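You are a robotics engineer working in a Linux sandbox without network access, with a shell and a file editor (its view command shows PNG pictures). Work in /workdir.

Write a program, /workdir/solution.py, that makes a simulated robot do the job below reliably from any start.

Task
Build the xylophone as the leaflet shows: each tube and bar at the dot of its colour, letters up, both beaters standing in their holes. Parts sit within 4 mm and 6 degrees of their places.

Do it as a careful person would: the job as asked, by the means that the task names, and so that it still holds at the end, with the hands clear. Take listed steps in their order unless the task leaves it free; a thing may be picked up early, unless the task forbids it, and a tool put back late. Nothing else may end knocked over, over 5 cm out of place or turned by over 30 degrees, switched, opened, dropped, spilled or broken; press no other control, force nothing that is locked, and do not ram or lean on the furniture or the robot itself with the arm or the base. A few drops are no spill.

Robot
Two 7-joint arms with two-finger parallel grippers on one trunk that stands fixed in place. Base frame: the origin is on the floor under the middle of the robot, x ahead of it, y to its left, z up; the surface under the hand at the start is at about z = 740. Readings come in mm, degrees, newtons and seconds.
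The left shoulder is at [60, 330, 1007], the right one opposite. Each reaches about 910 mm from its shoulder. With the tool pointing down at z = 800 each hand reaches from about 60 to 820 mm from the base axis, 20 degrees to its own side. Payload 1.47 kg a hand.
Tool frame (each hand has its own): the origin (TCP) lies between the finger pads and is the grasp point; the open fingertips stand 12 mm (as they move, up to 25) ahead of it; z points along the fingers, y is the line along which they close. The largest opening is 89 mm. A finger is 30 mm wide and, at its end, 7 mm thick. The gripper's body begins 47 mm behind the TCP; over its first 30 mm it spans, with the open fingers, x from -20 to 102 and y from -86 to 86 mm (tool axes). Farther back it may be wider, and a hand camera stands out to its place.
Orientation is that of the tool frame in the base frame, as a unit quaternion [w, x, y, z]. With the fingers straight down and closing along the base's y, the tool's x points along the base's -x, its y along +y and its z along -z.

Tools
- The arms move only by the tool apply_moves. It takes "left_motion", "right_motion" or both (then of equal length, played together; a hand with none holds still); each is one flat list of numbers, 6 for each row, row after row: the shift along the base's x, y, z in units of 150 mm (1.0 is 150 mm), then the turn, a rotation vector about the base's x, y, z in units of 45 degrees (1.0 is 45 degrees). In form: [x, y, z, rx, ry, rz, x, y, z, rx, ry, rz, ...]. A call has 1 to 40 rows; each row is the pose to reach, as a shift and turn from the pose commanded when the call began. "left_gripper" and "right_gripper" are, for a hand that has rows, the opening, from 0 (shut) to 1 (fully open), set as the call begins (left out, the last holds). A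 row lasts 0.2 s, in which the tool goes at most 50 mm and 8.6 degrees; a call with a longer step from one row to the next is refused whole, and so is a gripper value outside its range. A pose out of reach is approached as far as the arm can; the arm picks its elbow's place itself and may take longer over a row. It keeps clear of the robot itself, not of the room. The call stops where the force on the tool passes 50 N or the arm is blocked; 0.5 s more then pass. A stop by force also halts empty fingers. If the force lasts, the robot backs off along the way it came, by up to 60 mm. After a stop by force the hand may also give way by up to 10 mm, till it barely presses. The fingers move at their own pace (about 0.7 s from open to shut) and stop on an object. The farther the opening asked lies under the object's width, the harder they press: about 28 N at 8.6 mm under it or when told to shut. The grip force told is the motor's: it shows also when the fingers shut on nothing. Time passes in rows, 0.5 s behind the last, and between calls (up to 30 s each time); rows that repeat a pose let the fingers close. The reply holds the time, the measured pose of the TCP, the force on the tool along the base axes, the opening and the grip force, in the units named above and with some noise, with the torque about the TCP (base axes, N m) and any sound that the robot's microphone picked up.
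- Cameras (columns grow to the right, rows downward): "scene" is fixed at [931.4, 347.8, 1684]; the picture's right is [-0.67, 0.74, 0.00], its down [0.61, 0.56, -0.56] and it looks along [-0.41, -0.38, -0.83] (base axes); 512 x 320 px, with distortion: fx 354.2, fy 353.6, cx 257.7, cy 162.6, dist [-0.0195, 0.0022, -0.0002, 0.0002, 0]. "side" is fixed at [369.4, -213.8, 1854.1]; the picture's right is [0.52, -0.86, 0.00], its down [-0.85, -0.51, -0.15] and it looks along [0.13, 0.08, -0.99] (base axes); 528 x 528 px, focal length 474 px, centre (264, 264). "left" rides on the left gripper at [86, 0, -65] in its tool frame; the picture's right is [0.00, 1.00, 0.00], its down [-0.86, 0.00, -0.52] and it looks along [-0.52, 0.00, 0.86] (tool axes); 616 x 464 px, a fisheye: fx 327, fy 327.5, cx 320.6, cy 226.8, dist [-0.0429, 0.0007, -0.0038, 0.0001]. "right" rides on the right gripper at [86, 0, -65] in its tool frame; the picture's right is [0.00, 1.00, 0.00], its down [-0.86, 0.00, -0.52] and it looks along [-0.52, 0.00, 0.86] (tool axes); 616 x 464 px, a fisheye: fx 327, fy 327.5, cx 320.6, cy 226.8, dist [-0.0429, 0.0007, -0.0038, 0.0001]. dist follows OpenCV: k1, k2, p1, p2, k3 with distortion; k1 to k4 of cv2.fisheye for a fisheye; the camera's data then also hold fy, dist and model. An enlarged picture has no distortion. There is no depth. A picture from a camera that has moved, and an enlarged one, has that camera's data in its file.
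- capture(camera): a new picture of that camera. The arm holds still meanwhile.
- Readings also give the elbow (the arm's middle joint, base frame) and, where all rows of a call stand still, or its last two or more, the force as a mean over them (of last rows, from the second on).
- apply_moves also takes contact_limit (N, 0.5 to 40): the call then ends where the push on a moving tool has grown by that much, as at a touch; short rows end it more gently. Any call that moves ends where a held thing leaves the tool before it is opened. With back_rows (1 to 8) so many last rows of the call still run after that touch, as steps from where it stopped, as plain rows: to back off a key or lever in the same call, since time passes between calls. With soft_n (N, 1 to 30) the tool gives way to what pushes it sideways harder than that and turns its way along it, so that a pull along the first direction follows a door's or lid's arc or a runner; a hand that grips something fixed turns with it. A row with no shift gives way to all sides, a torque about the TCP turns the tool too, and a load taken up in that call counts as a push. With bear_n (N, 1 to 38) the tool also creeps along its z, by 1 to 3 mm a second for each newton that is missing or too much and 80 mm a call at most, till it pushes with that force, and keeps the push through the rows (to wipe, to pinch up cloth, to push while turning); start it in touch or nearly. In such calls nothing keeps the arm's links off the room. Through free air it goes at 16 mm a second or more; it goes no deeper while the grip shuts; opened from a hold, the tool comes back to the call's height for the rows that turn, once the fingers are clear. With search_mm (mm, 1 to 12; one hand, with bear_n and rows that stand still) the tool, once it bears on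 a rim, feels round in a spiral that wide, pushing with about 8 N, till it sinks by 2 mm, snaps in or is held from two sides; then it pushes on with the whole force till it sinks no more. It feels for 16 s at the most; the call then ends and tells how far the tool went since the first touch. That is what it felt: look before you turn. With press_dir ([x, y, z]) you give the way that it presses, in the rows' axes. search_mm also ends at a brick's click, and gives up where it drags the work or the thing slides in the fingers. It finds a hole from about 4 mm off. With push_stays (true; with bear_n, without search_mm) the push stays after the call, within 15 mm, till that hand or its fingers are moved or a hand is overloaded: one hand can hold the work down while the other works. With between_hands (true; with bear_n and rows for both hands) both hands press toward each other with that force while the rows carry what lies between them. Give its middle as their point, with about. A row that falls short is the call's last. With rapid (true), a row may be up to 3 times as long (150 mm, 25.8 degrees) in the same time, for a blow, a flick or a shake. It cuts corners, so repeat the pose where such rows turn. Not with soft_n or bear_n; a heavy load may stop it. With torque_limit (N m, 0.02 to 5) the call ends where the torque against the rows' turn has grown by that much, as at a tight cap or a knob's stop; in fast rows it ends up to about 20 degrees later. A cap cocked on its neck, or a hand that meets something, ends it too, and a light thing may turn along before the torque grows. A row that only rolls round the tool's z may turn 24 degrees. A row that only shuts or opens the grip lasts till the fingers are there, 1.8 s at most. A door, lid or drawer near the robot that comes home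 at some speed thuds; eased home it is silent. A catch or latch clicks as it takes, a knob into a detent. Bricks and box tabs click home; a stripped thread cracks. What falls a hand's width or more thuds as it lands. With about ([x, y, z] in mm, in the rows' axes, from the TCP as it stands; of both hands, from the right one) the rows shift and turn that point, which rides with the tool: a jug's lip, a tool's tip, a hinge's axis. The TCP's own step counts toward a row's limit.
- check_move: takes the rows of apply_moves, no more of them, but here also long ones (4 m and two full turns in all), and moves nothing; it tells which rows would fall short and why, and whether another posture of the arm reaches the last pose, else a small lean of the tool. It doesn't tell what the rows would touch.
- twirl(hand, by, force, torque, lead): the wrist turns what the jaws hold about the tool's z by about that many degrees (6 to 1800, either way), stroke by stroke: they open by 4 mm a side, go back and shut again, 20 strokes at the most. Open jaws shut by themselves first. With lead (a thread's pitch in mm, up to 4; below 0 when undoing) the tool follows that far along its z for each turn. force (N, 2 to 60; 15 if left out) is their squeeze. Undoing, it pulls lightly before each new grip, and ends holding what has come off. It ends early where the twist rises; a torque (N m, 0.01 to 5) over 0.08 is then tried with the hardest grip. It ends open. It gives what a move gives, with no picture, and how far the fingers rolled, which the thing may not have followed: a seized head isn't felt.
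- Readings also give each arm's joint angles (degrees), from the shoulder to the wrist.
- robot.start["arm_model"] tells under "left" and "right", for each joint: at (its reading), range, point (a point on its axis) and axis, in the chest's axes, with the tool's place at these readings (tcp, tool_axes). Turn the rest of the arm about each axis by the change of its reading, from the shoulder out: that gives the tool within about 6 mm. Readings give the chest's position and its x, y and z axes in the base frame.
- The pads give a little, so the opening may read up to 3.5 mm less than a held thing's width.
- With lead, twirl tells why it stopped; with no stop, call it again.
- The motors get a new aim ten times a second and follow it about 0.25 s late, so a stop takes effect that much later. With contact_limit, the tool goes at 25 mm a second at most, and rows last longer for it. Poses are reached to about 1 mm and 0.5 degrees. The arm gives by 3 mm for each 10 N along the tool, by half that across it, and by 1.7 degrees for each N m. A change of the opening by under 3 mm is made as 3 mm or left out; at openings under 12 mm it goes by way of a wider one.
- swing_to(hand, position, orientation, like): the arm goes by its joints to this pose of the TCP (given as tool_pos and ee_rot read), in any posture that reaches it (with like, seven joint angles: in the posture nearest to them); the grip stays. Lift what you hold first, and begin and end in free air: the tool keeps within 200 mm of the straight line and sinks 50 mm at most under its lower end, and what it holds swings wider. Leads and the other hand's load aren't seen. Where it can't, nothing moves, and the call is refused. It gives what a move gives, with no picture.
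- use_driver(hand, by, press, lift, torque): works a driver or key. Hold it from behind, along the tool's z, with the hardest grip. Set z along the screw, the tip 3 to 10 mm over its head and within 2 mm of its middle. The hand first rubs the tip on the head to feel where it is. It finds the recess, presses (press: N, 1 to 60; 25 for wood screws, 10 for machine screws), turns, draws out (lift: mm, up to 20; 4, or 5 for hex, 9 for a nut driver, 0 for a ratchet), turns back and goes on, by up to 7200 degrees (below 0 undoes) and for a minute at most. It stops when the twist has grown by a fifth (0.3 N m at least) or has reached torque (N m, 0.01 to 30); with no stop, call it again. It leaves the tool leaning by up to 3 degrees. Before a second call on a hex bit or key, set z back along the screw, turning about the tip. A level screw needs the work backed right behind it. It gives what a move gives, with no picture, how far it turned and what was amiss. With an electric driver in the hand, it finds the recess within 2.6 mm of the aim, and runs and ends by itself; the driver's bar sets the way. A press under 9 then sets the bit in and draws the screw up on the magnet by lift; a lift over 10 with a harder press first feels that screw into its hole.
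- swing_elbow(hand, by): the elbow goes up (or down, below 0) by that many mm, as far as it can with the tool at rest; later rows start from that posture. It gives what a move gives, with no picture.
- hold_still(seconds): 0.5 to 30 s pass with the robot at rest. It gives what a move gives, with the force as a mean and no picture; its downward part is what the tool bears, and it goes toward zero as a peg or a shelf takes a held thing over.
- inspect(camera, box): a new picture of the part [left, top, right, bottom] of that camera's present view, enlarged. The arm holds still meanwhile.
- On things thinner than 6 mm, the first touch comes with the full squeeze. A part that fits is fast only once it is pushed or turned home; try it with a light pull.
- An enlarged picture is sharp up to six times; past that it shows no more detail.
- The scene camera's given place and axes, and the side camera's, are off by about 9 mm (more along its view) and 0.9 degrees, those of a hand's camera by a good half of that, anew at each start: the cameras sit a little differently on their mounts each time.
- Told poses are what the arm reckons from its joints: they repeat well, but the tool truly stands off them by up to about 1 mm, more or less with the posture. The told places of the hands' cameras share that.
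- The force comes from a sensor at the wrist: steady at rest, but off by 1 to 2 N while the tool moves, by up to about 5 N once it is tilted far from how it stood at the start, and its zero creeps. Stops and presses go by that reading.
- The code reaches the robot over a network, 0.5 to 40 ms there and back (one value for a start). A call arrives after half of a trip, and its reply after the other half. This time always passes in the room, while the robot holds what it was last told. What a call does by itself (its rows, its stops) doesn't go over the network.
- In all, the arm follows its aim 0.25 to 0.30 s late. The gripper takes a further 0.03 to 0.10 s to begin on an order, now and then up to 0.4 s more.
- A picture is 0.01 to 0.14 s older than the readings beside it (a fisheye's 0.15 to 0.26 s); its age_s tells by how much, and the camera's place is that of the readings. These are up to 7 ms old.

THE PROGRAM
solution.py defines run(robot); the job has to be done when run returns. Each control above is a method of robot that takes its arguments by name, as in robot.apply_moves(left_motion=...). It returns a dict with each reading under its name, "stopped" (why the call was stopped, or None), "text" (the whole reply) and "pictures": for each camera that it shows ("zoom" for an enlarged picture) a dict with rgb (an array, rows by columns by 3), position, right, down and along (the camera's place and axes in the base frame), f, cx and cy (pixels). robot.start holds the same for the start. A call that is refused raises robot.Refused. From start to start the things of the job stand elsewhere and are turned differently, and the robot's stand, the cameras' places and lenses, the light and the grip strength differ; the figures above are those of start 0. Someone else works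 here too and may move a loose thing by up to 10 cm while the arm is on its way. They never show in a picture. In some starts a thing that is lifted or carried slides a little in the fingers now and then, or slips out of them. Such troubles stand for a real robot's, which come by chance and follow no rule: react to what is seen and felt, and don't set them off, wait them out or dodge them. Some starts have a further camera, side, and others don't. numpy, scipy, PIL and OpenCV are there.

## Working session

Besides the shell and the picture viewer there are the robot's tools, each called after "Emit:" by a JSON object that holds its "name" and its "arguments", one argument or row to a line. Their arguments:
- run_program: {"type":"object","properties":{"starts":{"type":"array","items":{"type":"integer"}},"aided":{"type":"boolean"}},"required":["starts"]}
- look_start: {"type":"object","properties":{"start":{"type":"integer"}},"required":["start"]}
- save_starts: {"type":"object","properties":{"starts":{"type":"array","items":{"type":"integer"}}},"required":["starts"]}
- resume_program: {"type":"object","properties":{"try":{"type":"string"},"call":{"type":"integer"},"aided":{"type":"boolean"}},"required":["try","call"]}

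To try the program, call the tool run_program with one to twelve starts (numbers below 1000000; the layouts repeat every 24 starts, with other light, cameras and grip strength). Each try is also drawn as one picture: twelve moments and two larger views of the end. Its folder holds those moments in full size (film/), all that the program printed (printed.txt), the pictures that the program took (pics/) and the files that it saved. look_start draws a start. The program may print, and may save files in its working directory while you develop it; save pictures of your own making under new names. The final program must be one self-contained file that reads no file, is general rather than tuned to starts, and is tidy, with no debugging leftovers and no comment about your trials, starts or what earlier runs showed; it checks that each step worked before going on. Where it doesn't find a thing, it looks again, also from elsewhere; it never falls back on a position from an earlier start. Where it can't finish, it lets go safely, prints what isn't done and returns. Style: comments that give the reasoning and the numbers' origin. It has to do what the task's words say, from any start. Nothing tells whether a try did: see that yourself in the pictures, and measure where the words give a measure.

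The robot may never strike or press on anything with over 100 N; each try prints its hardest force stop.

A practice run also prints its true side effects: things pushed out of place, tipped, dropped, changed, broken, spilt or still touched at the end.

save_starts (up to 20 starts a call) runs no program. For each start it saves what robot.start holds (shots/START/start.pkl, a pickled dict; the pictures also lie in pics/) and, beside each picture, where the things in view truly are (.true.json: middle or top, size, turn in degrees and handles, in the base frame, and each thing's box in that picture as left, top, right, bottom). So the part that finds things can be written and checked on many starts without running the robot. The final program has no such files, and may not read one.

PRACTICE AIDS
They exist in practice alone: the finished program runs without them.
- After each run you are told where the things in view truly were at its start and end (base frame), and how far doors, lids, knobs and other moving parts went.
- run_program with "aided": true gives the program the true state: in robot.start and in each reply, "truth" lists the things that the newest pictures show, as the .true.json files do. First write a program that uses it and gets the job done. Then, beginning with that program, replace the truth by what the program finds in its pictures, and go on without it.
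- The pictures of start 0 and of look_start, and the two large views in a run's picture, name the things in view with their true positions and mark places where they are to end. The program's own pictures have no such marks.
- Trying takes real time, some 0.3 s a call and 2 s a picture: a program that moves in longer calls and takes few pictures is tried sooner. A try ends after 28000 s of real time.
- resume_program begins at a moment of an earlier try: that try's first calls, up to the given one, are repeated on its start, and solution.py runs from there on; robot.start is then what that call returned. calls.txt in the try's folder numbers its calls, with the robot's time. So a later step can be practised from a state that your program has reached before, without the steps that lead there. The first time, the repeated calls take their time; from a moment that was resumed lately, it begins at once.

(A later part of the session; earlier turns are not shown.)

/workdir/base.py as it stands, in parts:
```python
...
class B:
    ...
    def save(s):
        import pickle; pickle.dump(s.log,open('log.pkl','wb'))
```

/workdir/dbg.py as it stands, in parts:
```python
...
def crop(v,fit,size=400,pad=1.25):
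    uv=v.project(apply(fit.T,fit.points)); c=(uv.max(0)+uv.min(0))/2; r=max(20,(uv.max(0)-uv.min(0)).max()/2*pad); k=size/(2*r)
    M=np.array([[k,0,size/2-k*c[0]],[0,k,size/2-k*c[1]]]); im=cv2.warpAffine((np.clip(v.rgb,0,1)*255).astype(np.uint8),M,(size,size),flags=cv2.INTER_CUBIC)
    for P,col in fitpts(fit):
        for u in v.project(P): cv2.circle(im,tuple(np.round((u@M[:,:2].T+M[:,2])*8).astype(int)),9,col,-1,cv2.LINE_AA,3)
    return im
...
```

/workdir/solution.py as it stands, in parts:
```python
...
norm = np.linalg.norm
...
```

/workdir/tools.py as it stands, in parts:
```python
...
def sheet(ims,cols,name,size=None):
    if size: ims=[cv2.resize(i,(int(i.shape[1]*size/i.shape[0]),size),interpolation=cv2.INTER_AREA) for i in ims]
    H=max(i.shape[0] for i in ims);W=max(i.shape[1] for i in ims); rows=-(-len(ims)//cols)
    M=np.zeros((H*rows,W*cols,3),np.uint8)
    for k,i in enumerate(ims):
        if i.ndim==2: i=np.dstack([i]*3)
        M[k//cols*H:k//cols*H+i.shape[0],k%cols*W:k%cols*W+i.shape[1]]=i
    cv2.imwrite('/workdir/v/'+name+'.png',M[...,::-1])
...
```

View /tmp/sheet.png

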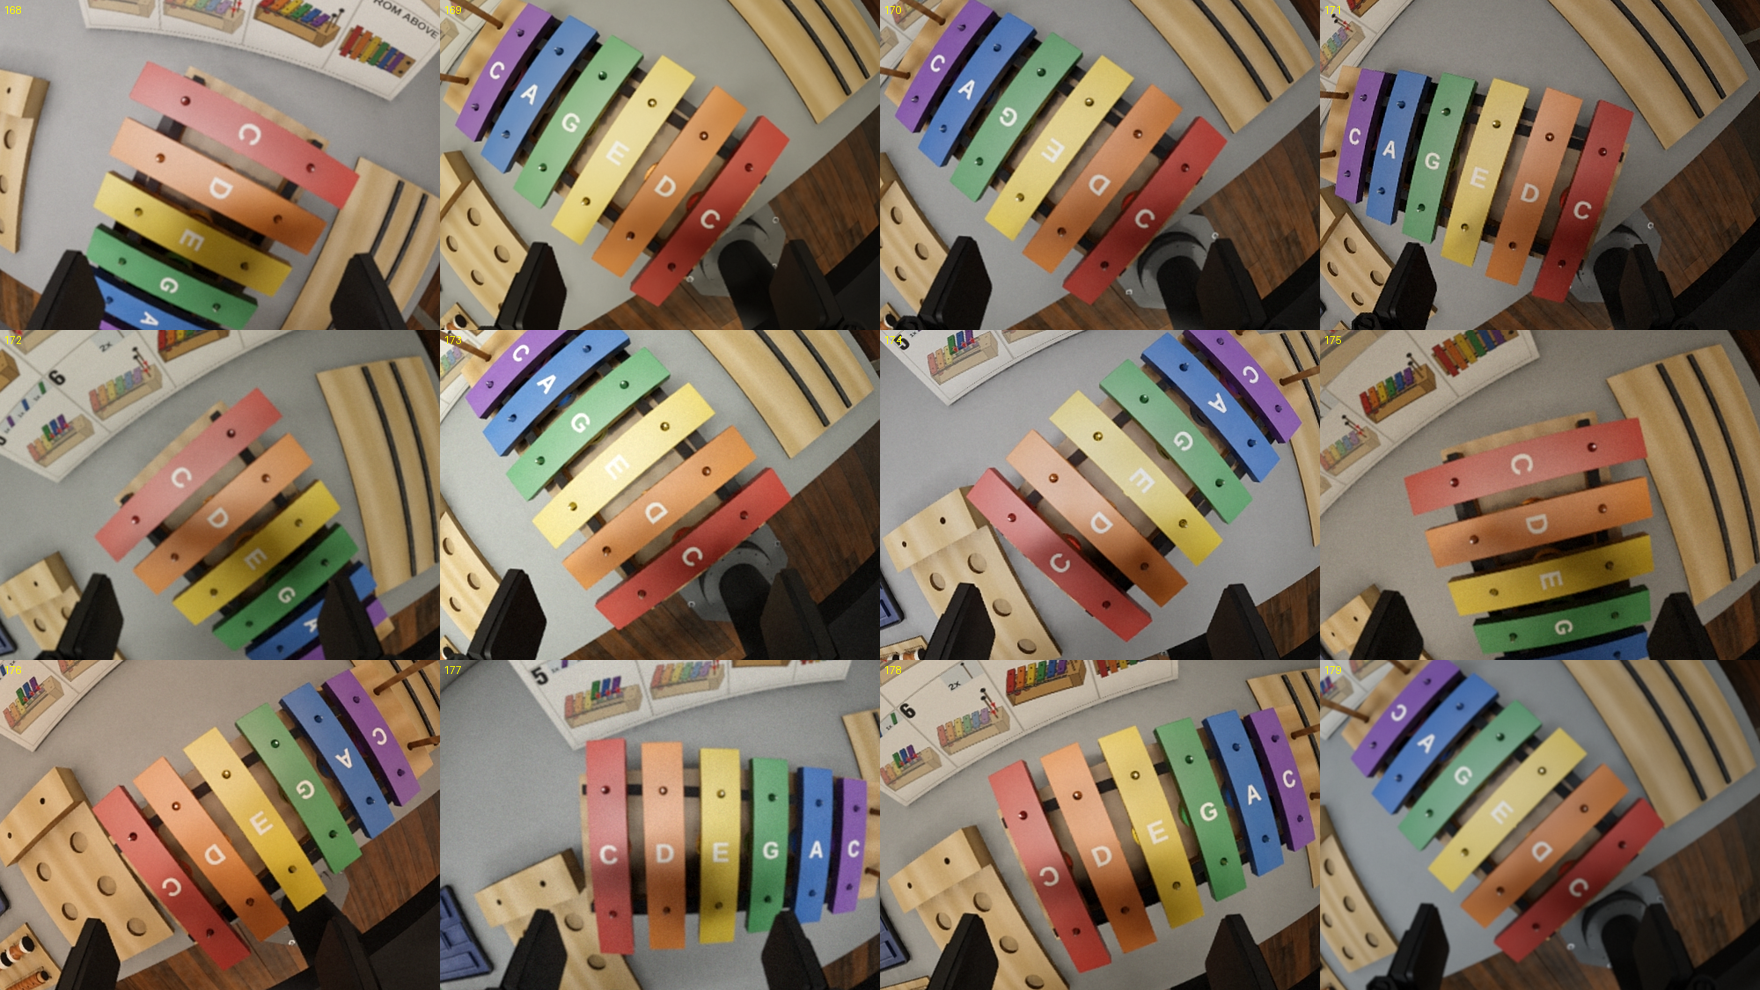

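Emit:
{"name": "run_program", "arguments": {
  "starts": [180,181,182,183,184,185,186,187,188,189,190,191]
}}

```text
start 180: the program ran to its end; ended at 785 s after 387 calls; force stops 0; side effects: none; picture: runs/036_start180/film.png
truly, at the start (base frame, mm): xylophone frame middle [646.0, -81.0, 810.0], turned -169.0 degrees; red resonator middle [614.0, 326.0, 788.0], turned 72.0 degrees; red bar middle [649.0, -315.0, 760.0], turned -178.0 degrees; orange resonator middle [545.0, 245.0, 783.0], turned -90.0 degrees; orange bar middle [823.0, -310.0, 760.0], turned -178.0 degrees; yellow resonator middle [685.0, 245.0, 779.0], turned -90.0 degrees; yellow bar middle [533.0, -318.0, 760.0], turned -178.0 degrees; green resonator middle [496.0, 254.0, 769.0], turned -74.0 degrees; green bar middle [707.0, -313.0, 760.0], turned -178.0 degrees; blue resonator middle [684.0, 324.0, 771.0], turned -113.0 degrees; blue bar middle [591.0, -317.0, 760.0], turned -178.0 degrees; purple resonator middle [537.0, 132.0, 761.0], turned -77.0 degrees; purple bar middle [765.0, -311.0, 760.0], turned -178.0 degrees; xylophone beater middle [757.0, 327.0, 838.0], turned -90.0 degrees; xylophone beater middle [755.0, 245.0, 838.0], turned -90.0 degrees; tube board middle [645.0, 285.0, 762.0], turned -90.0 degrees
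truly, at the end (base frame, mm): xylophone frame middle [646.0, -81.0, 810.0], turned -169.0 degrees; red resonator middle [782.0, -54.0, 809.0], turned -3.0 degrees; red bar middle [782.0, -53.0, 865.0], turned -169.0 degrees; orange resonator middle [736.0, -63.0, 814.0], turned -19.0 degrees; orange bar middle [736.0, -63.0, 865.0], turned -169.0 degrees; yellow resonator middle [691.0, -71.0, 818.0], turned -124.0 degrees; yellow bar middle [692.0, -73.0, 865.0], turned -169.0 degrees; green resonator middle [646.0, -80.0, 823.0], turned -108.0 degrees; green bar middle [647.0, -80.0, 865.0], turned -169.0 degrees; blue resonator middle [601.0, -89.0, 826.0], turned -159.0 degrees; blue bar middle [601.0, -90.0, 865.0], turned -169.0 degrees; purple resonator middle [555.0, -99.0, 830.0], turned 159.0 degrees; purple bar middle [556.0, -99.0, 865.0], turned -169.0 degrees; xylophone beater middle [509.0, -142.0, 882.0], turned -109.0 degrees; xylophone beater middle [496.0, -74.0, 883.0], turned -94.0 degrees; recorder middle joint middle [517.0, 555.0, 760.0], turned -90.0 degrees
The xylophone is built.

start 181: the program ran to its end; ended at 897 s after 464 calls; force stops 0; side effects: none; picture: runs/036_start181/film.png
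truly, at the start (base frame, mm): xylophone frame middle [679.0, 25.0, 810.0], turned -180.0 degrees; red resonator middle [696.0, 326.0, 788.0], turned -87.0 degrees; red bar middle [646.0, -290.0, 760.0], turned -177.0 degrees; orange resonator middle [560.0, 240.0, 783.0], turned -87.0 degrees; orange bar middle [820.0, -282.0, 760.0], turned -177.0 degrees; yellow resonator middle [734.0, 194.0, 774.0], turned 83.0 degrees; yellow bar middle [530.0, -295.0, 760.0], turned -177.0 degrees; green resonator middle [626.0, 323.0, 774.0], turned -87.0 degrees; green bar middle [707.0, -257.0, 760.0], turned 9.0 degrees; blue resonator middle [609.0, 376.0, 766.0], turned 103.0 degrees; blue bar middle [588.0, -292.0, 760.0], turned -177.0 degrees; purple resonator middle [551.0, 153.0, 761.0], turned 6.0 degrees; purple bar middle [762.0, -284.0, 760.0], turned -177.0 degrees; xylophone beater middle [767.0, 331.0, 838.0], turned -87.0 degrees; xylophone beater middle [769.0, 250.0, 838.0], turned -87.0 degrees; recorder middle joint middle [517.0, 555.0, 760.0], turned -90.0 degrees
truly, at the end (base frame, mm): xylophone frame middle [679.0, 25.0, 810.0], turned -180.0 degrees; red resonator middle [817.0, 26.0, 809.0], turned -161.0 degrees; red bar middle [817.0, 25.0, 865.0], turned 0.0 degrees; orange resonator middle [771.0, 24.0, 814.0], turned -73.0 degrees; orange bar middle [771.0, 25.0, 865.0], turned -179.0 degrees; yellow resonator middle [725.0, 25.0, 818.0], turned 55.0 degrees; yellow bar middle [725.0, 25.0, 865.0], turned -180.0 degrees; green resonator middle [679.0, 25.0, 823.0], turned -131.0 degrees; green bar middle [679.0, 24.0, 865.0], turned 1.0 degrees; blue resonator middle [633.0, 24.0, 826.0], turned 76.0 degrees; blue bar middle [632.0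, 25.0, 865.0], turned -180.0 degrees; purple resonator middle [587.0, 24.0, 830.0], turned 4.0 degrees; purple bar middle [587.0, 24.0, 865.0], turned 179.0 degrees; xylophone beater middle [530.0, -10.0, 883.0], turned -102.0 degrees; xylophone beater middle [531.0, 59.0, 883.0], turned -87.0 degrees; recorder middle joint middle [517.0, 555.0, 760.0], turned -90.0 degrees
red bar: it can't be put there as it is held
red bar: the left arm was stopped: stopped in row 4 (left hand): the held thing left the tool
red bar: it can't be put there as it is held
purple bar: the right arm was stopped: stopped in row 15 (right hand): the held thing left the tool
The xylophone is built.

start 182: the program ran to its end; ended at 699 s after 373 calls; force stops 0; side effects: none; picture: runs/036_start182/film.png
truly, at the start (base frame, mm): xylophone frame middle [660.0, 38.0, 810.0], turned -7.0 degrees; red resonator middle [734.0, 480.0, 783.0], turned 96.0 degrees; red bar middle [631.0, -230.0, 760.0], turned 180.0 degrees; orange resonator middle [684.0, 344.0, 783.0], turned -165.0 degrees; orange bar middle [814.0, -158.0, 756.0], turned -174.0 degrees; yellow resonator middle [691.0, 222.0, 774.0], turned -75.0 degrees; yellow bar middle [515.0, -230.0, 760.0], turned 180.0 degrees; green resonator middle [615.0, 425.0, 774.0], turned -90.0 degrees; green bar middle [689.0, -230.0, 760.0], turned 180.0 degrees; blue resonator middle [495.0, 453.0, 766.0], turned 130.0 degrees; blue bar middle [573.0, -230.0, 760.0], turned 180.0 degrees; purple resonator middle [564.0, 230.0, 761.0], turned -21.0 degrees; purple bar middle [747.0, -230.0, 760.0], turned 180.0 degrees; xylophone beater middle [757.0, 427.0, 838.0], turned -90.0 degrees; xylophone beater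 middle [755.0, 345.0, 837.0], turned -90.0 degrees; recorder middle joint middle [517.0, 655.0, 760.0], turned -90.0 degrees
truly, at the end (base frame, mm): xylophone frame middle [660.0, 38.0, 810.0], turned -7.0 degrees; red resonator middle [523.0, 53.0, 809.0], turned 56.0 degrees; red bar middle [523.0, 53.0, 865.0], turned 173.0 degrees; orange resonator middle [568.0, 48.0, 814.0], turned -81.0 degrees; orange bar middle [567.0, 49.0, 865.0], turned 174.0 degrees; yellow resonator middle [615.0, 43.0, 818.0], turned -96.0 degrees; yellow bar middle [614.0, 43.0, 865.0], turned 174.0 degrees; green resonator middle [659.0, 38.0, 823.0], turned -82.0 degrees; green bar middle [659.0, 38.0, 865.0], turned 174.0 degrees; blue resonator middle [705.0, 32.0, 826.0], turned -178.0 degrees; blue bar middle [705.0, 33.0, 865.0], turned 173.0 degrees; purple resonator middle [751.0, 27.0, 830.0], turned -128.0 degrees; purple bar middle [750.0, 27.0, 865.0], turned 174.0 degrees; xylophone beater middle [800.0, -12.0, 883.0], turned -127.0 degrees; xylophone beater middle [810.0, 54.0, 883.0], turned -82.0 degrees; recorder foot joint middle [580.0, 580.0, 762.0], turned -90.0 degrees
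The xylophone is built.

start 183: the program ran to its end; ended at 830 s after 424 calls; force stops 0; side effects: none; picture: runs/036_start183/film.png
truly, at the start (base frame, mm): xylophone frame middle [639.0, -58.0, 810.0], turned 155.0 degrees; red resonator middle [713.0, 332.0, 783.0], turned -58.0 degrees; red bar middle [641.0, -309.0, 757.0], turned 0.0 degrees; orange resonator middle [545.0, 195.0, 783.0], turned -90.0 degrees; orange bar middle [816.0, -381.0, 760.0], turned 178.0 degrees; yellow resonator middle [586.0, 139.0, 774.0], turned -129.0 degrees; yellow bar middle [526.0, -372.0, 760.0], turned 178.0 degrees; green resonator middle [615.0, 275.0, 774.0], turned -90.0 degrees; green bar middle [700.0, -378.0, 760.0], turned 178.0 degrees; blue resonator middle [525.0, 331.0, 766.0], turned -115.0 degrees; blue bar middle [584.0, -374.0, 760.0], turned 178.0 degrees; purple resonator middle [615.0, 195.0, 766.0], turned -90.0 degrees; purple bar middle [758.0, -379.0, 760.0], turned 178.0 degrees; xylophone beater middle [757.0, 276.0, 838.0], turned -90.0 degrees; xylophone beater middle [755.0, 194.0, 838.0], turned -90.0 degrees; bar board middle [671.0, -377.0, 746.0], turned -92.0 degrees
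truly, at the end (base frame, mm): xylophone frame middle [640.0, -58.0, 810.0], turned 155.0 degrees; red resonator middle [764.0, -116.0, 809.0], turned -72.0 degrees; red bar middle [765.0, -116.0, 865.0], turned 155.0 degrees; orange resonator middle [722.0, -97.0, 814.0], turned -100.0 degrees; orange bar middle [723.0, -97.0, 865.0], turned 155.0 degrees; yellow resonator middle [681.0, -78.0, 818.0], turned -137.0 degrees; yellow bar middle [681.0, -77.0, 865.0], turned 154.0 degrees; green resonator middle [639.0, -58.0, 823.0], turned -115.0 degrees; green bar middle [640.0, -57.0, 865.0], turned 154.0 degrees; blue resonator middle [598.0, -38.0, 826.0], turned -144.0 degrees; blue bar middle [598.0, -37.0, 865.0], turned 155.0 degrees; purple resonator middle [557.0, -19.0, 830.0], turned -115.0 degrees; purple bar middle [557.0, -18.0, 865.0], turned 155.0 degrees; xylophone beater middle [524.0, 36.0, 883.0], turned -100.0 degrees; xylophone beater middle [493.0, -28.0, 883.0], turned -115.0 degrees; recorder middle joint middle [517.0, 505.0, 760.0], turned -90.0 degrees
green bar: the right arm was stopped: stopped in row 5 (right hand): the held thing left the tool
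blue bar: the right arm was stopped: stopped in row 6 (right hand): the held thing left the tool
The xylophone is built.

start 184: the program ran to its end; ended at 684 s after 377 calls; force stops 0; side effects: none; picture: runs/036_start184/film.png
truly, at the start (base frame, mm): xylophone frame middle [548.0, 5.0, 810.0], turned -166.0 degrees; red resonator middle [563.0, 410.0, 783.0], turned 28.0 degrees; red bar middle [529.0, -256.0, 760.0], turned -175.0 degrees; orange resonator middle [456.0, 172.0, 778.0], turned -21.0 degrees; orange bar middle [702.0, -242.0, 760.0], turned -175.0 degrees; yellow resonator middle [571.0, 183.0, 774.0], turned -163.0 degrees; yellow bar middle [413.0, -266.0, 760.0], turned -175.0 degrees; green resonator middle [483.0, 359.0, 774.0], turned -95.0 degrees; green bar middle [587.0, -252.0, 760.0], turned -175.0 degrees; blue resonator middle [413.0, 366.0, 771.0], turned -95.0 degrees; blue bar middle [471.0, -261.0, 760.0], turned -175.0 degrees; purple resonator middle [476.0, 280.0, 766.0], turned -95.0 degrees; purple bar middle [645.0, -247.0, 760.0], turned -175.0 degrees; xylophone beater middle [624.0, 349.0, 838.0], turned -95.0 degrees; xylophone beater middle [615.0, 267.0, 838.0], turned -95.0 degrees; bar board middle [558.0, -254.0, 746.0], turned -85.0 degrees
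truly, at the end (base frame, mm): xylophone frame middle [548.0, 5.0, 810.0], turned -166.0 degrees; red resonator middle [682.0, 39.0, 809.0], turned -3.0 degrees; red bar middle [682.0, 39.0, 865.0], turned -166.0 degrees; orange resonator middle [638.0, 28.0, 814.0], turned -40.0 degrees; orange bar middle [638.0, 27.0, 865.0], turned -166.0 degrees; yellow resonator middle [593.0, 17.0, 818.0], turned -179.0 degrees; yellow bar middle [593.0, 16.0, 865.0], turned -167.0 degrees; green resonator middle [548.0, 5.0, 823.0], turned -127.0 degrees; green bar middle [548.0, 5.0, 865.0], turned -165.0 degrees; blue resonator middle [504.0, -6.0, 826.0], turned -142.0 degrees; blue bar middle [504.0, -6.0, 865.0], turned -166.0 degrees; purple resonator middle [459.0, -17.0, 830.0], turned -69.0 degrees; purple bar middle [460.0, -17.0, 865.0], turned -166.0 degrees; xylophone beater middle [396.0, 4.0, 883.0], turned -111.0 degrees; xylophone beater middle [414.0, -65.0, 882.0], turned -126.0 degrees; recorder foot joint middle [480.0, 530.0, 762.0], turned -90.0 degrees
The xylophone is built.

start 185: the program ran to its end; ended at 677 s after 372 calls; force stops 0; side effects: none; picture: runs/036_start185/film.png
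truly, at the start (base frame, mm): xylophone frame middle [556.0, 0.0, 810.0], turned 173.0 degrees; red resonator middle [585.0, 325.0, 788.0], turned -90.0 degrees; red bar middle [526.0, -270.0, 760.0], turned 168.0 degrees; orange resonator middle [465.0, 157.0, 778.0], turned -130.0 degrees; orange bar middle [715.0, -242.0, 757.0], turned -4.0 degrees; yellow resonator middle [558.0, 188.0, 774.0], turned -146.0 degrees; yellow bar middle [412.0, -246.0, 760.0], turned 168.0 degrees; green resonator middle [515.0, 325.0, 774.0], turned -90.0 degrees; green bar middle [583.0, -242.0, 759.0], turned 171.0 degrees; blue resonator middle [445.0, 325.0, 771.0], turned -90.0 degrees; blue bar middle [469.0, -258.0, 760.0], turned 168.0 degrees; purple resonator middle [515.0, 245.0, 766.0], turned -90.0 degrees; purple bar middle [639.0, -293.0, 760.0], turned 168.0 degrees; xylophone beater middle [655.0, 325.0, 838.0], turned -90.0 degrees; xylophone beater middle [655.0, 245.0, 837.0], turned -90.0 degrees; tube board middle [545.0, 285.0, 762.0], turned -90.0 degrees
truly, at the end (base frame, mm): xylophone frame middle [556.0, 0.0, 810.0], turned 173.0 degrees; red resonator middle [693.0, -18.0, 809.0], turned -127.0 degrees; red bar middle [692.0, -18.0, 865.0], turned 173.0 degrees; orange resonator middle [647.0, -11.0, 814.0], turned -140.0 degrees; orange bar middle [646.0, -12.0, 865.0], turned -7.0 degrees; yellow resonator middle [602.0, -6.0, 818.0], turned -156.0 degrees; yellow bar middle [601.0, -6.0, 865.0], turned 173.0 degrees; green resonator middle [556.0, -1.0, 823.0], turned -97.0 degrees; green bar middle [556.0, 0.0, 865.0], turned 174.0 degrees; blue resonator middle [511.0, 5.0, 826.0], turned -142.0 degrees; blue bar middle [511.0, 5.0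, 865.0], turned 173.0 degrees; purple resonator middle [465.0, 11.0, 830.0], turned -82.0 degrees; purple bar middle [465.0, 12.0, 865.0], turned 173.0 degrees; xylophone beater middle [414.0, 53.0, 882.0], turned -97.0 degrees; xylophone beater middle [406.0, -17.0, 882.0], turned -113.0 degrees; recorder foot joint middle [479.0, 480.0, 762.0], turned -90.0 degrees
The xylophone is built.

start 186: the program ran to its end; ended at 695 s after 373 calls; force stops 0; side effects: none; picture: runs/036_start186/film.png
truly, at the start (base frame, mm): xylophone frame middle [614.0, 30.0, 810.0], turned -86.0 degrees; red resonator middle [566.0, 430.0, 783.0], turned -29.0 degrees; red bar middle [599.0, -279.0, 760.0], turned 180.0 degrees; orange resonator middle [488.0, 184.0, 778.0], turned 64.0 degrees; orange bar middle [773.0, -177.0, 754.0], turned -175.0 degrees; yellow resonator middle [635.0, 295.0, 779.0], turned -90.0 degrees; yellow bar middle [483.0, -279.0, 760.0], turned 180.0 degrees; green resonator middle [565.0, 375.0, 774.0], turned -90.0 degrees; green bar middle [657.0, -279.0, 760.0], turned 180.0 degrees; blue resonator middle [495.0, 375.0, 771.0], turned -90.0 degrees; blue bar middle [541.0, -279.0, 760.0], turned 180.0 degrees; purple resonator middle [565.0, 295.0, 766.0], turned -90.0 degrees; purple bar middle [715.0, -279.0, 760.0], turned 180.0 degrees; xylophone beater middle [705.0, 374.0, 838.0], turned -90.0 degrees; xylophone beater middle [705.0, 295.0, 837.0], turned -90.0 degrees; tube board middle [595.0, 335.0, 762.0], turned -90.0 degrees
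truly, at the end (base frame, mm): xylophone frame middle [614.0, 30.0, 810.0], turned -86.0 degrees; red resonator middle [604.0, 168.0, 809.0], turned -56.0 degrees; red bar middle [603.0, 168.0, 865.0], turned 94.0 degrees; orange resonator middle [607.0, 123.0, 814.0], turned 48.0 degrees; orange bar middle [607.0, 121.0, 865.0], turned 94.0 degrees; yellow resonator middle [610.0, 76.0, 818.0], turned -108.0 degrees; yellow bar middle [610.0, 76.0, 865.0], turned 94.0 degrees; green resonator middle [613.0, 30.0, 823.0], turned -123.0 degrees; green bar middle [614.0, 30.0, 865.0], turned 94.0 degrees; blue resonator middle [617.0, -16.0, 826.0], turned -145.0 degrees; blue bar middle [617.0, -15.0, 865.0], turned 94.0 degrees; purple resonator middle [620.0, -62.0, 830.0], turned -11.0 degrees; purple bar middle [620.0, -62.0, 865.0], turned 93.0 degrees; xylophone beater middle [660.0, -116.0, 883.0], turned -101.0 degrees; xylophone beater middle [591.0, -120.0, 883.0], turned -101.0 degrees; recorder foot joint middle [530.0, 530.0, 762.0], turned -90.0 degrees
The xylophone is built.

start 187: the program ran to its end; ended at 771 s after 379 calls; force stops 0; side effects: none; picture: runs/036_start187/film.png
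truly, at the start (base frame, mm): xylophone frame middle [666.0, -5.0, 810.0], turned -13.0 degrees; red resonator middle [660.0, 299.0, 788.0], turned -79.0 degrees; red bar middle [632.0, -322.0, 760.0], turned -177.0 degrees; orange resonator middle [538.0, 194.0, 783.0], turned -79.0 degrees; orange bar middle [805.0, -313.0, 760.0], turned -177.0 degrees; yellow resonator middle [675.0, 221.0, 779.0], turned -79.0 degrees; yellow bar middle [516.0, -329.0, 760.0], turned -177.0 degrees; green resonator middle [744.0, 400.0, 769.0], turned -87.0 degrees; green bar middle [678.0, -213.0, 754.0], turned 180.0 degrees; blue resonator middle [522.0, 273.0, 771.0], turned -79.0 degrees; blue bar middle [574.0, -326.0, 760.0], turned -177.0 degrees; purple resonator middle [606.0, 207.0, 766.0], turned -79.0 degrees; purple bar middle [739.0, -269.0, 759.0], turned -2.0 degrees; xylophone beater middle [728.0, 313.0, 837.0], turned -79.0 degrees; xylophone beater middle [744.0, 234.0, 837.0], turned -79.0 degrees; recorder middle joint middle [517.0, 555.0, 760.0], turned -90.0 degrees
truly, at the end (base frame, mm): xylophone frame middle [666.0, -5.0, 810.0], turned -13.0 degrees; red resonator middle [530.0, 25.0, 809.0], turned -78.0 degrees; red bar middle [531.0, 24.0, 865.0], turned 167.0 degrees; orange resonator middle [576.0, 15.0, 814.0], turned -108.0 degrees; orange bar middle [577.0, 15.0, 865.0], turned -13.0 degrees; yellow resonator middle [621.0, 5.0, 818.0], turned -74.0 degrees; yellow bar middle [622.0, 5.0, 865.0], turned 167.0 degrees; green resonator middle [667.0, -5.0, 823.0], turned -88.0 degrees; green bar middle [667.0, -5.0, 865.0], turned 167.0 degrees; blue resonator middle [710.0, -15.0, 826.0], turned -18.0 degrees; blue bar middle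 [711.0, -16.0, 865.0], turned 167.0 degrees; purple resonator middle [756.0, -26.0, 830.0], turned -78.0 degrees; purple bar middle [754.0, -25.0, 865.0], turned -13.0 degrees; xylophone beater middle [815.0, -3.0, 883.0], turned -92.0 degrees; xylophone beater middle [799.0, -70.0, 883.0], turned -91.0 degrees; recorder middle joint middle [517.0, 555.0, 760.0], turned -90.0 degrees
The xylophone is built.

start 188: the program ran to its end; ended at 725 s after 400 calls; force stops 0; side effects: none; picture: runs/036_start188/film.png
truly, at the start (base frame, mm): xylophone frame middle [580.0, -123.0, 810.0], turned 81.0 degrees; red resonator middle [605.0, 279.0, 783.0], turned -24.0 degrees; red bar middle [631.0, -430.0, 760.0], turned 180.0 degrees; orange resonator middle [544.0, 146.0, 783.0], turned -91.0 degrees; orange bar middle [805.0, -430.0, 760.0], turned 180.0 degrees; yellow resonator middle [684.0, 143.0, 779.0], turned -91.0 degrees; yellow bar middle [515.0, -430.0, 760.0], turned 180.0 degrees; green resonator middle [616.0, 224.0, 774.0], turned -91.0 degrees; green bar middle [689.0, -430.0, 760.0], turned 180.0 degrees; blue resonator middle [546.0, 226.0, 771.0], turned -91.0 degrees; blue bar middle [573.0, -430.0, 760.0], turned 180.0 degrees; purple resonator middle [749.0, 46.0, 761.0], turned -44.0 degrees; purple bar middle [747.0, -430.0, 760.0], turned 180.0 degrees; xylophone beater middle [757.0, 223.0, 838.0], turned -91.0 degrees; xylophone beater middle [754.0, 142.0, 838.0], turned -91.0 degrees; recorder middle joint middle [517.0, 455.0, 760.0], turned -90.0 degrees
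truly, at the end (base frame, mm): xylophone frame middle [580.0, -123.0, 810.0], turned 81.0 degrees; red resonator middle [561.0, -259.0, 809.0], turned -83.0 degrees; red bar middle [559.0, -259.0, 865.0], turned -98.0 degrees; orange resonator middle [566.0, -215.0, 814.0], turned 142.0 degrees; orange bar middle [566.0, -214.0, 865.0], turned 82.0 degrees; yellow resonator middle [574.0, -169.0, 818.0], turned -97.0 degrees; yellow bar middle [574.0, -169.0, 865.0], turned -99.0 degrees; green resonator middle [580.0, -124.0, 823.0], turned -98.0 degrees; green bar middle [580.0, -124.0, 865.0], turned -98.0 degrees; blue resonator middle [587.0, -79.0, 826.0], turned -113.0 degrees; blue bar middle [587.0, -78.0, 865.0], turned -100.0 degrees; purple resonator middle [594.0, -33.0, 830.0], turned -37.0 degrees; purple bar middle [593.0, -33.0, 865.0], turned -99.0 degrees; xylophone beater middle [638.0, 15.0, 883.0], turned -99.0 degrees; xylophone beater middle [567.0, 28.0, 882.0], turned -100.0 degrees; recorder middle joint middle [517.0, 455.0, 760.0], turned -90.0 degrees
purple bar: the right arm was stopped: stopped in row 5 (right hand): the held thing left the tool
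The xylophone is built.

start 189: the program ran to its end; ended at 787 s after 388 calls; force stops 0; side effects: none; picture: runs/036_start189/film.png
truly, at the start (base frame, mm): xylophone frame middle [571.0, -19.0, 810.0], turned 75.0 degrees; red resonator middle [722.0, 380.0, 783.0], turned -41.0 degrees; red bar middle [581.0, -330.0, 760.0], turned 180.0 degrees; orange resonator middle [495.0, 245.0, 783.0], turned -90.0 degrees; orange bar middle [755.0, -330.0, 760.0], turned 180.0 degrees; yellow resonator middle [635.0, 245.0, 779.0], turned -90.0 degrees; yellow bar middle [465.0, -330.0, 760.0], turned 180.0 degrees; green resonator middle [565.0, 325.0, 774.0], turned -90.0 degrees; green bar middle [639.0, -330.0, 760.0], turned 180.0 degrees; blue resonator middle [495.0, 325.0, 771.0], turned -90.0 degrees; blue bar middle [523.0, -330.0, 760.0], turned 180.0 degrees; purple resonator middle [718.0, 188.0, 761.0], turned -5.0 degrees; purple bar middle [697.0, -330.0, 760.0], turned 180.0 degrees; xylophone beater middle [707.0, 327.0, 838.0], turned -90.0 degrees; xylophone beater middle [705.0, 244.0, 838.0], turned -90.0 degrees; recorder head joint middle [530.0, 597.0, 763.0], turned -90.0 degrees
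truly, at the end (base frame, mm): xylophone frame middle [571.0, -19.0, 810.0], turned 75.0 degrees; red resonator middle [537.0, -153.0, 809.0], turned 5.0 degrees; red bar middle [536.0, -153.0, 865.0], turned -105.0 degrees; orange resonator middle [548.0, -108.0, 814.0], turned -105.0 degrees; orange bar middle [547.0, -108.0, 865.0], turned -105.0 degrees; yellow resonator middle [559.0, -64.0, 818.0], turned -75.0 degrees; yellow bar middle [560.0, -64.0, 865.0], turned -105.0 degrees; green resonator middle [571.0, -19.0, 823.0], turned -90.0 degrees; green bar middle [570.0, -19.0, 865.0], turned -106.0 degrees; blue resonator middle [583.0, 26.0, 826.0], turned -90.0 degrees; blue bar middle [583.0, 25.0, 865.0], turned -103.0 degrees; purple resonator middle [595.0, 70.0, 830.0], turned 88.0 degrees; purple bar middle [595.0, 70.0, 865.0], turned -104.0 degrees; xylophone beater middle [574.0, 132.0, 882.0], turned -90.0 degrees; xylophone beater middle [643.0, 113.0, 883.0], turned -90.0 degrees; recorder foot joint middle [530.0, 480.0, 762.0], turned -90.0 degrees
The xylophone is built.

start 190: the program ran to its end; ended at 739 s after 390 calls; force stops 0; side effects: none; picture: runs/036_start190/film.png
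truly, at the start (base frame, mm): xylophone frame middle [539.0, -102.0, 810.0], turned -87.0 degrees; red resonator middle [715.0, 275.0, 783.0], turned 180.0 degrees; red bar middle [578.0, -409.0, 760.0], turned 176.0 degrees; orange resonator middle [516.0, 129.0, 783.0], turned -87.0 degrees; orange bar middle [751.0, -422.0, 760.0], turned 176.0 degrees; yellow resonator middle [686.0, 22.0, 774.0], turned -147.0 degrees; yellow bar middle [462.0, -401.0, 760.0], turned 176.0 degrees; green resonator middle [581.0, 213.0, 774.0], turned -87.0 degrees; green bar middle [628.0, -370.0, 759.0], turned -6.0 degrees; blue resonator middle [517.0, 266.0, 766.0], turned -107.0 degrees; blue bar middle [520.0, -405.0, 760.0], turned 176.0 degrees; purple resonator middle [586.0, 133.0, 766.0], turned -87.0 degrees; purple bar middle [693.0, -418.0, 760.0], turned 176.0 degrees; xylophone beater middle [722.0, 223.0, 838.0], turned -87.0 degrees; xylophone beater middle [725.0, 141.0, 838.0], turned -87.0 degrees; recorder middle joint middle [467.0, 455.0, 760.0], turned -90.0 degrees
truly, at the end (base frame, mm): xylophone frame middle [539.0, -102.0, 810.0], turned -87.0 degrees; red bar middle [531.0, 36.0, 865.0], turned 94.0 degrees; orange resonator middle [534.0, -10.0, 814.0], turned -82.0 degrees; orange bar middle [534.0, -10.0, 865.0], turned -87.0 degrees; yellow resonator middle [537.0, -57.0, 818.0], turned -146.0 degrees; yellow bar middle [536.0, -56.0, 865.0], turned 93.0 degrees; green resonator middle [540.0, -103.0, 823.0], turned -102.0 degrees; green bar middle [539.0, -102.0, 865.0], turned -86.0 degrees; blue resonator middle [542.0, -148.0, 826.0], turned -121.0 degrees; blue bar middle [543.0, -147.0, 865.0], turned 94.0 degrees; purple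 resonator middle [545.0, -194.0, 830.0], turned 23.0 degrees; purple bar middle [544.0, -193.0, 865.0], turned 94.0 degrees; xylophone beater middle [511.0, -250.0, 883.0], turned -98.0 degrees; xylophone beater middle [585.0, -248.0, 883.0], turned -143.0 degrees; recorder middle joint middle [467.0, 455.0, 760.0], turned -90.0 degrees; recorder head joint middle [530.0, 497.0, 763.0], turned -90.0 degrees
The xylophone is built.

start 191: the program ran to its end; ended at 694 s after 389 calls; force stops 0; side effects: none; picture: runs/036_start191/film.png
truly, at the start (base frame, mm): xylophone frame middle [670.0, -29.0, 810.0], turned -180.0 degrees; red resonator middle [685.0, 275.0, 788.0], turned -90.0 degrees; red bar middle [638.0, -357.0, 760.0], turned 176.0 degrees; orange resonator middle [599.0, 117.0, 778.0], turned -122.0 degrees; orange bar middle [829.0, -303.0, 757.0], turned 5.0 degrees; yellow resonator middle [535.0, 91.0, 774.0], turned -158.0 degrees; yellow bar middle [523.0, -350.0, 760.0], turned 176.0 degrees; green resonator middle [515.0, 329.0, 769.0], turned -49.0 degrees; green bar middle [696.0, -361.0, 760.0], turned 176.0 degrees; blue resonator middle [639.0, 331.0, 766.0], turned -79.0 degrees; blue bar middle [581.0, -354.0, 760.0], turned 176.0 degrees; purple resonator middle [732.0, 98.0, 761.0], turned -30.0 degrees; purple bar middle [754.0, -364.0, 760.0], turned 176.0 degrees; xylophone beater middle [755.0, 275.0, 838.0], turned -90.0 degrees; xylophone beater middle [755.0, 195.0, 837.0], turned -90.0 degrees; recorder head joint middle [580.0, 547.0, 763.0], turned -90.0 degrees
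truly, at the end (base frame, mm): xylophone frame middle [670.0, -29.0, 810.0], turned -180.0 degrees; red resonator middle [809.0, -28.0, 809.0], turned -135.0 degrees; red bar middle [807.0, -28.0, 865.0], turned -180.0 degrees; orange resonator middle [762.0, -28.0, 814.0], turned -153.0 degrees; orange bar middle [762.0, -29.0, 865.0], turned 0.0 degrees; yellow resonator middle [716.0, -29.0, 818.0], turned -55.0 degrees; yellow bar middle [716.0, -30.0, 865.0], turned -180.0 degrees; green resonator middle [670.0, -30.0, 823.0], turned -89.0 degrees; green bar middle [669.0, -29.0, 865.0], turned -180.0 degrees; blue resonator middle [624.0, -29.0, 826.0], turned -118.0 degrees; blue bar middle [624.0, -29.0, 865.0], turned -180.0 degrees; purple resonator middle [578.0, -30.0, 830.0], turned -75.0 degrees; purple bar middle [578.0, -29.0, 865.0], turned -180.0 degrees; xylophone beater middle [524.0, -64.0, 882.0], turned -105.0 degrees; xylophone beater middle [521.0, 4.0, 883.0], turned -90.0 degrees; recorder middle joint middle [517.0, 505.0, 760.0], turned -90.0 degrees
orange bar: the fingers met something on the way down
The xylophone is built.
```

```bash
cd /workdir; md5sum solution.py final_b.py; python3 - <<'E'
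import glob,os
from PIL import Image, ImageDraw
def pics(d): return sorted(glob.glob(d+'/pics/*.png'),key=lambda f:int(os.path.basename(f).split('_')[0]))
w,h=300,226
im=Image.new('RGB',(w*6,h*4))
for i,d in enumerate(sorted(glob.glob('runs/036_start*'))):
    for j,k in enumerate((-3,-2)):
        t=Image.open(pics(d)[k]).convert('RGB').crop((90,30,550,376)).resize((w,h),Image.LANCZOS); ImageDraw.Draw(t).text((4,4),d[-3:],fill='yellow'); n=2*i+j; im.paste(t,((n%6)*w,(n//6)*h))
im.save('/tmp/sheet.png')
fs=pics('runs/036_start190'); r=[f for f in fs if 'right' in f and int(os.path.basename(f).split('_')[0])>100]
im=Image.new('RGB',(616*3,464))
for i,f in enumerate(r[1:4]): im.paste(Image.open(f).convert('RGB').resize((616,464)),(616*i,0))
im.save('/tmp/v190.png'); print(r[:4])
E
```

```text
bcc9a59bd6c94b68b9b7032a6ef9e2ff  solution.py
bcc9a59bd6c94b68b9b7032a6ef9e2ff  final_b.py
['runs/036_start190/pics/235_right.png', 'runs/036_start190/pics/243_right.png', 'runs/036_start190/pics/245_right.png', 'runs/036_start190/pics/253_right.png']
```

View /tmp/sheet.png

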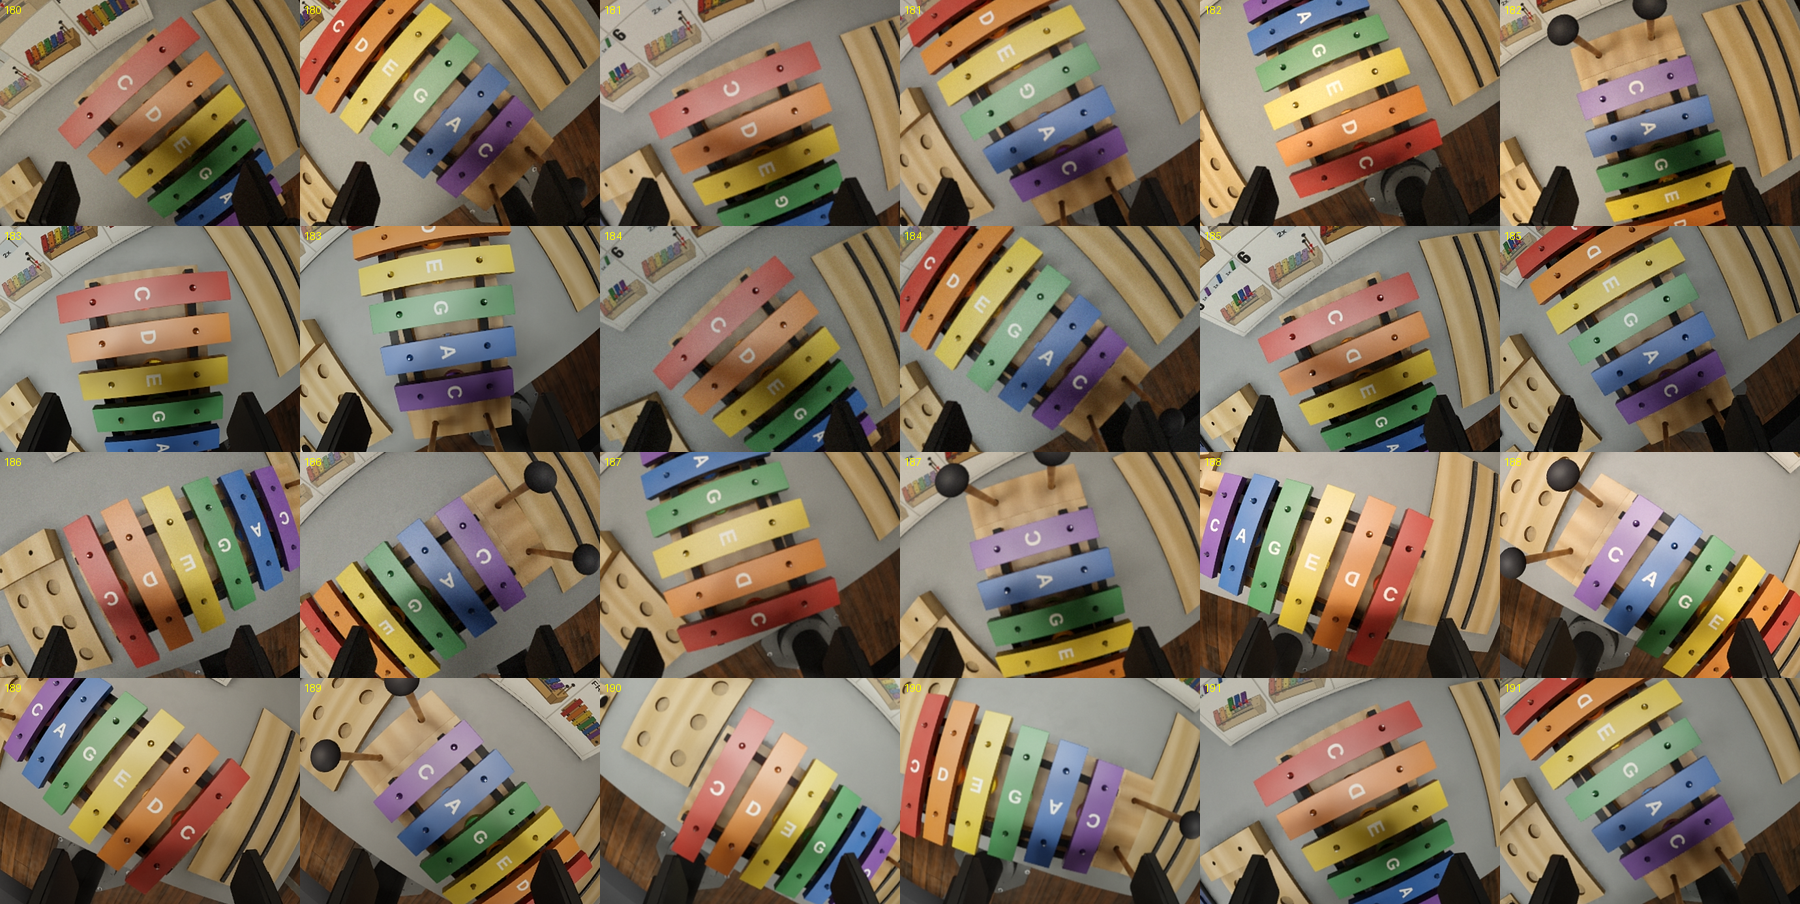

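View /tmp/v190.png

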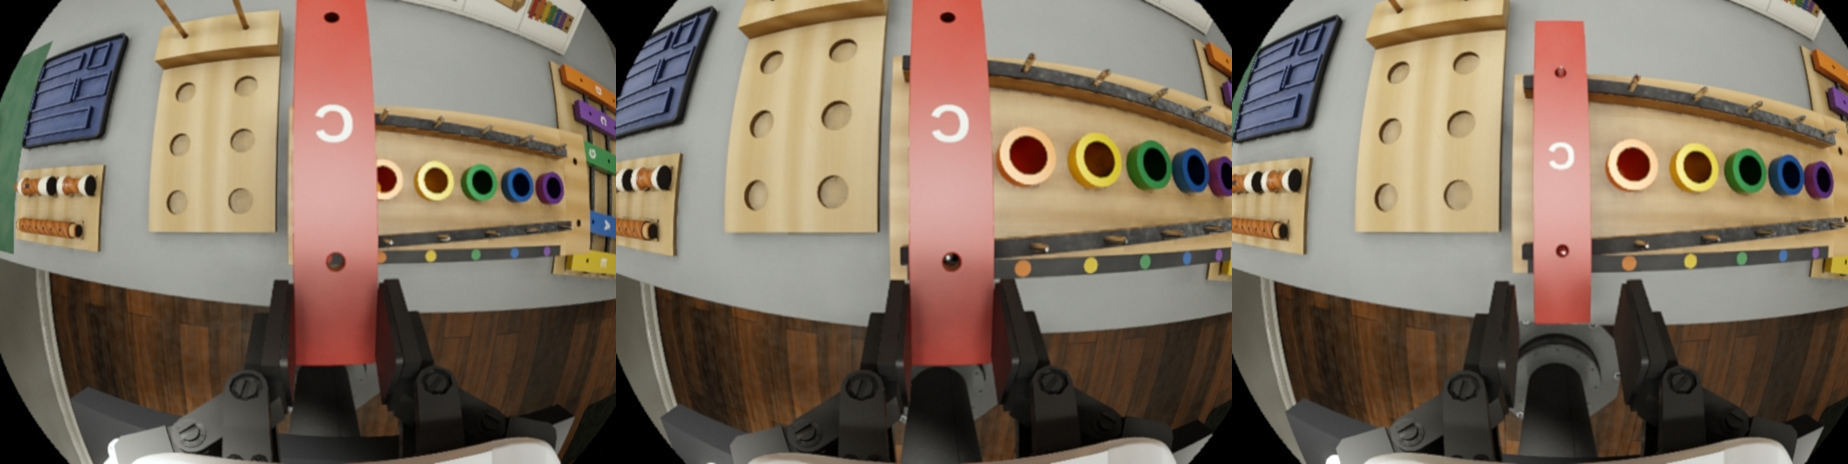

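```bash
cd /workdir; python3 - <<'E'
import glob,os
from PIL import Image
fs=sorted(glob.glob('runs/036_start190/pics/*_left.png'),key=lambda f:int(os.path.basename(f).split('_')[0]))
f=[x for x in fs if int(os.path.basename(x).split('_')[0])<235][-1]; print(f)
Image.open(f).save('/tmp/v190.png')
E
python3 - <<'E'
import numpy as np
D={180:((646,-81,-169),[782,-54,782,-53,736,-63,736,-63,691,-71,692,-73,646,-80,647,-80,601,-89,601,-90,555,-99,556,-99],[509,-142,496,-74]),
181:((679,25,-180),[817,26,817,25,771,24,771,25,725,25,725,25,679,25,679,24,633,24,632,25,587,24,587,24],[530,-10,531,59]),
182:((660,38,-7),[523,53,523,53,568,48,567,49,615,43,614,43,659,38,659,38,705,32,705,33,751,27,750,27],[800,-12,810,54]),
183:((640,-58,155),[764,-116,765,-116,722,-97,723,-97,681,-78,681,-77,639,-58,640,-57,598,-38,598,-37,557,-19,557,-18],[524,36,493,-28]),
184:((548,5,-166),[682,39,682,39,638,28,638,27,593,17,593,16,548,5,548,5,504,-6,504,-6,459,-17,460,-17],[396,4,414,-65]),
185:((556,0,173),[693,-18,692,-18,647,-11,646,-12,602,-6,601,-6,556,-1,556,0,511,5,511,5,465,11,465,12],[414,53,406,-17]),
186:((614,30,-86),[604,168,603,168,607,123,607,121,610,76,610,76,613,30,614,30,617,-16,617,-15,620,-62,620,-62],[660,-116,591,-120]),
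187:((666,-5,-13),[530,25,531,24,576,15,577,15,621,5,622,5,667,-5,667,-5,710,-15,711,-16,756,-26,754,-25],[815,-3,799,-70]),
188:((580,-123,81),[561,-259,559,-259,566,-215,566,-214,574,-169,574,-169,580,-124,580,-124,587,-79,587,-78,594,-33,593,-33],[638,15,567,28]),
189:((571,-19,75),[537,-153,536,-153,548,-108,547,-108,559,-64,560,-64,571,-19,570,-19,583,26,583,25,595,70,595,70],[574,132,643,113]),
190:((539,-102,-87),[np.nan,np.nan,531,36,534,-10,534,-10,537,-57,536,-56,540,-103,539,-102,542,-148,543,-147,545,-194,544,-193],[511,-250,585,-248]),
191:((670,-29,-180),[809,-28,807,-28,762,-28,762,-29,716,-29,716,-30,670,-30,669,-29,624,-29,624,-29,578,-30,578,-29],[524,-64,521,4])}
for k,((x,y,a),P,B) in D.items():
    r=np.radians(a); R=np.array([[np.cos(r),np.sin(r)],[-np.sin(r),np.cos(r)]])
    L=(np.reshape(P,(-1,2))-(x,y))@R.T; L[:,0]-=np.repeat(-138+46*np.arange(6),2)
    b=(np.reshape(B,(-1,2))-(x,y))@R.T; b=np.abs(b)-(147,35)
    print(k,'parts %.1f'%np.nanmax(np.linalg.norm(L,axis=1)),'beaters',np.linalg.norm(b,axis=1).round(1))
E
cat runs/03[56]_start*/printed.txt | sed 's/^[a-z0-9 ]*: //; s/in row [0-9]*//; s/left\|right//g' | sort | uniq -c; grep -l "held thing" runs/03[56]_start*/printed.txt; grep -n "open(\|pickle\|truth" solution.py; md5sum solution.py
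```

```text
runs/036_start190/pics/227_left.png
180 parts 1.8 beaters [1.5 1.2]
181 parts 1.0 beaters [2.  1.4]
182 parts 1.8 beaters [3.1 0.8]
183 parts 1.6 beaters [2.4 1.1]
184 parts 1.3 beaters [1.1 0.5]
185 parts 1.5 beaters [0.5 0.2]
186 parts 1.4 beaters [2.  1.9]
187 parts 2.1 beaters [2.3 3.2]
188 parts 2.6 beaters [1.8 1.5]
189 parts 1.9 beaters [1.2 0.9]
190 parts 1.8 beaters [1.  3.5]
191 parts 1.4 beaters [1.  2.8]
     24 The xylophone is built.
      3 it can't be put there as it is held
      1 it doesn't go in
      7 the  arm was stopped: stopped  ( hand): the held thing  the tool
      1 the fingers met something on the way down
      1 the fingers shut to 0 mm, not 34
runs/035_start168/printed.txt
runs/035_start174/printed.txt
runs/036_start181/printed.txt
runs/036_start183/printed.txt
runs/036_start188/printed.txt
bcc9a59bd6c94b68b9b7032a6ef9e2ff  solution.py
```

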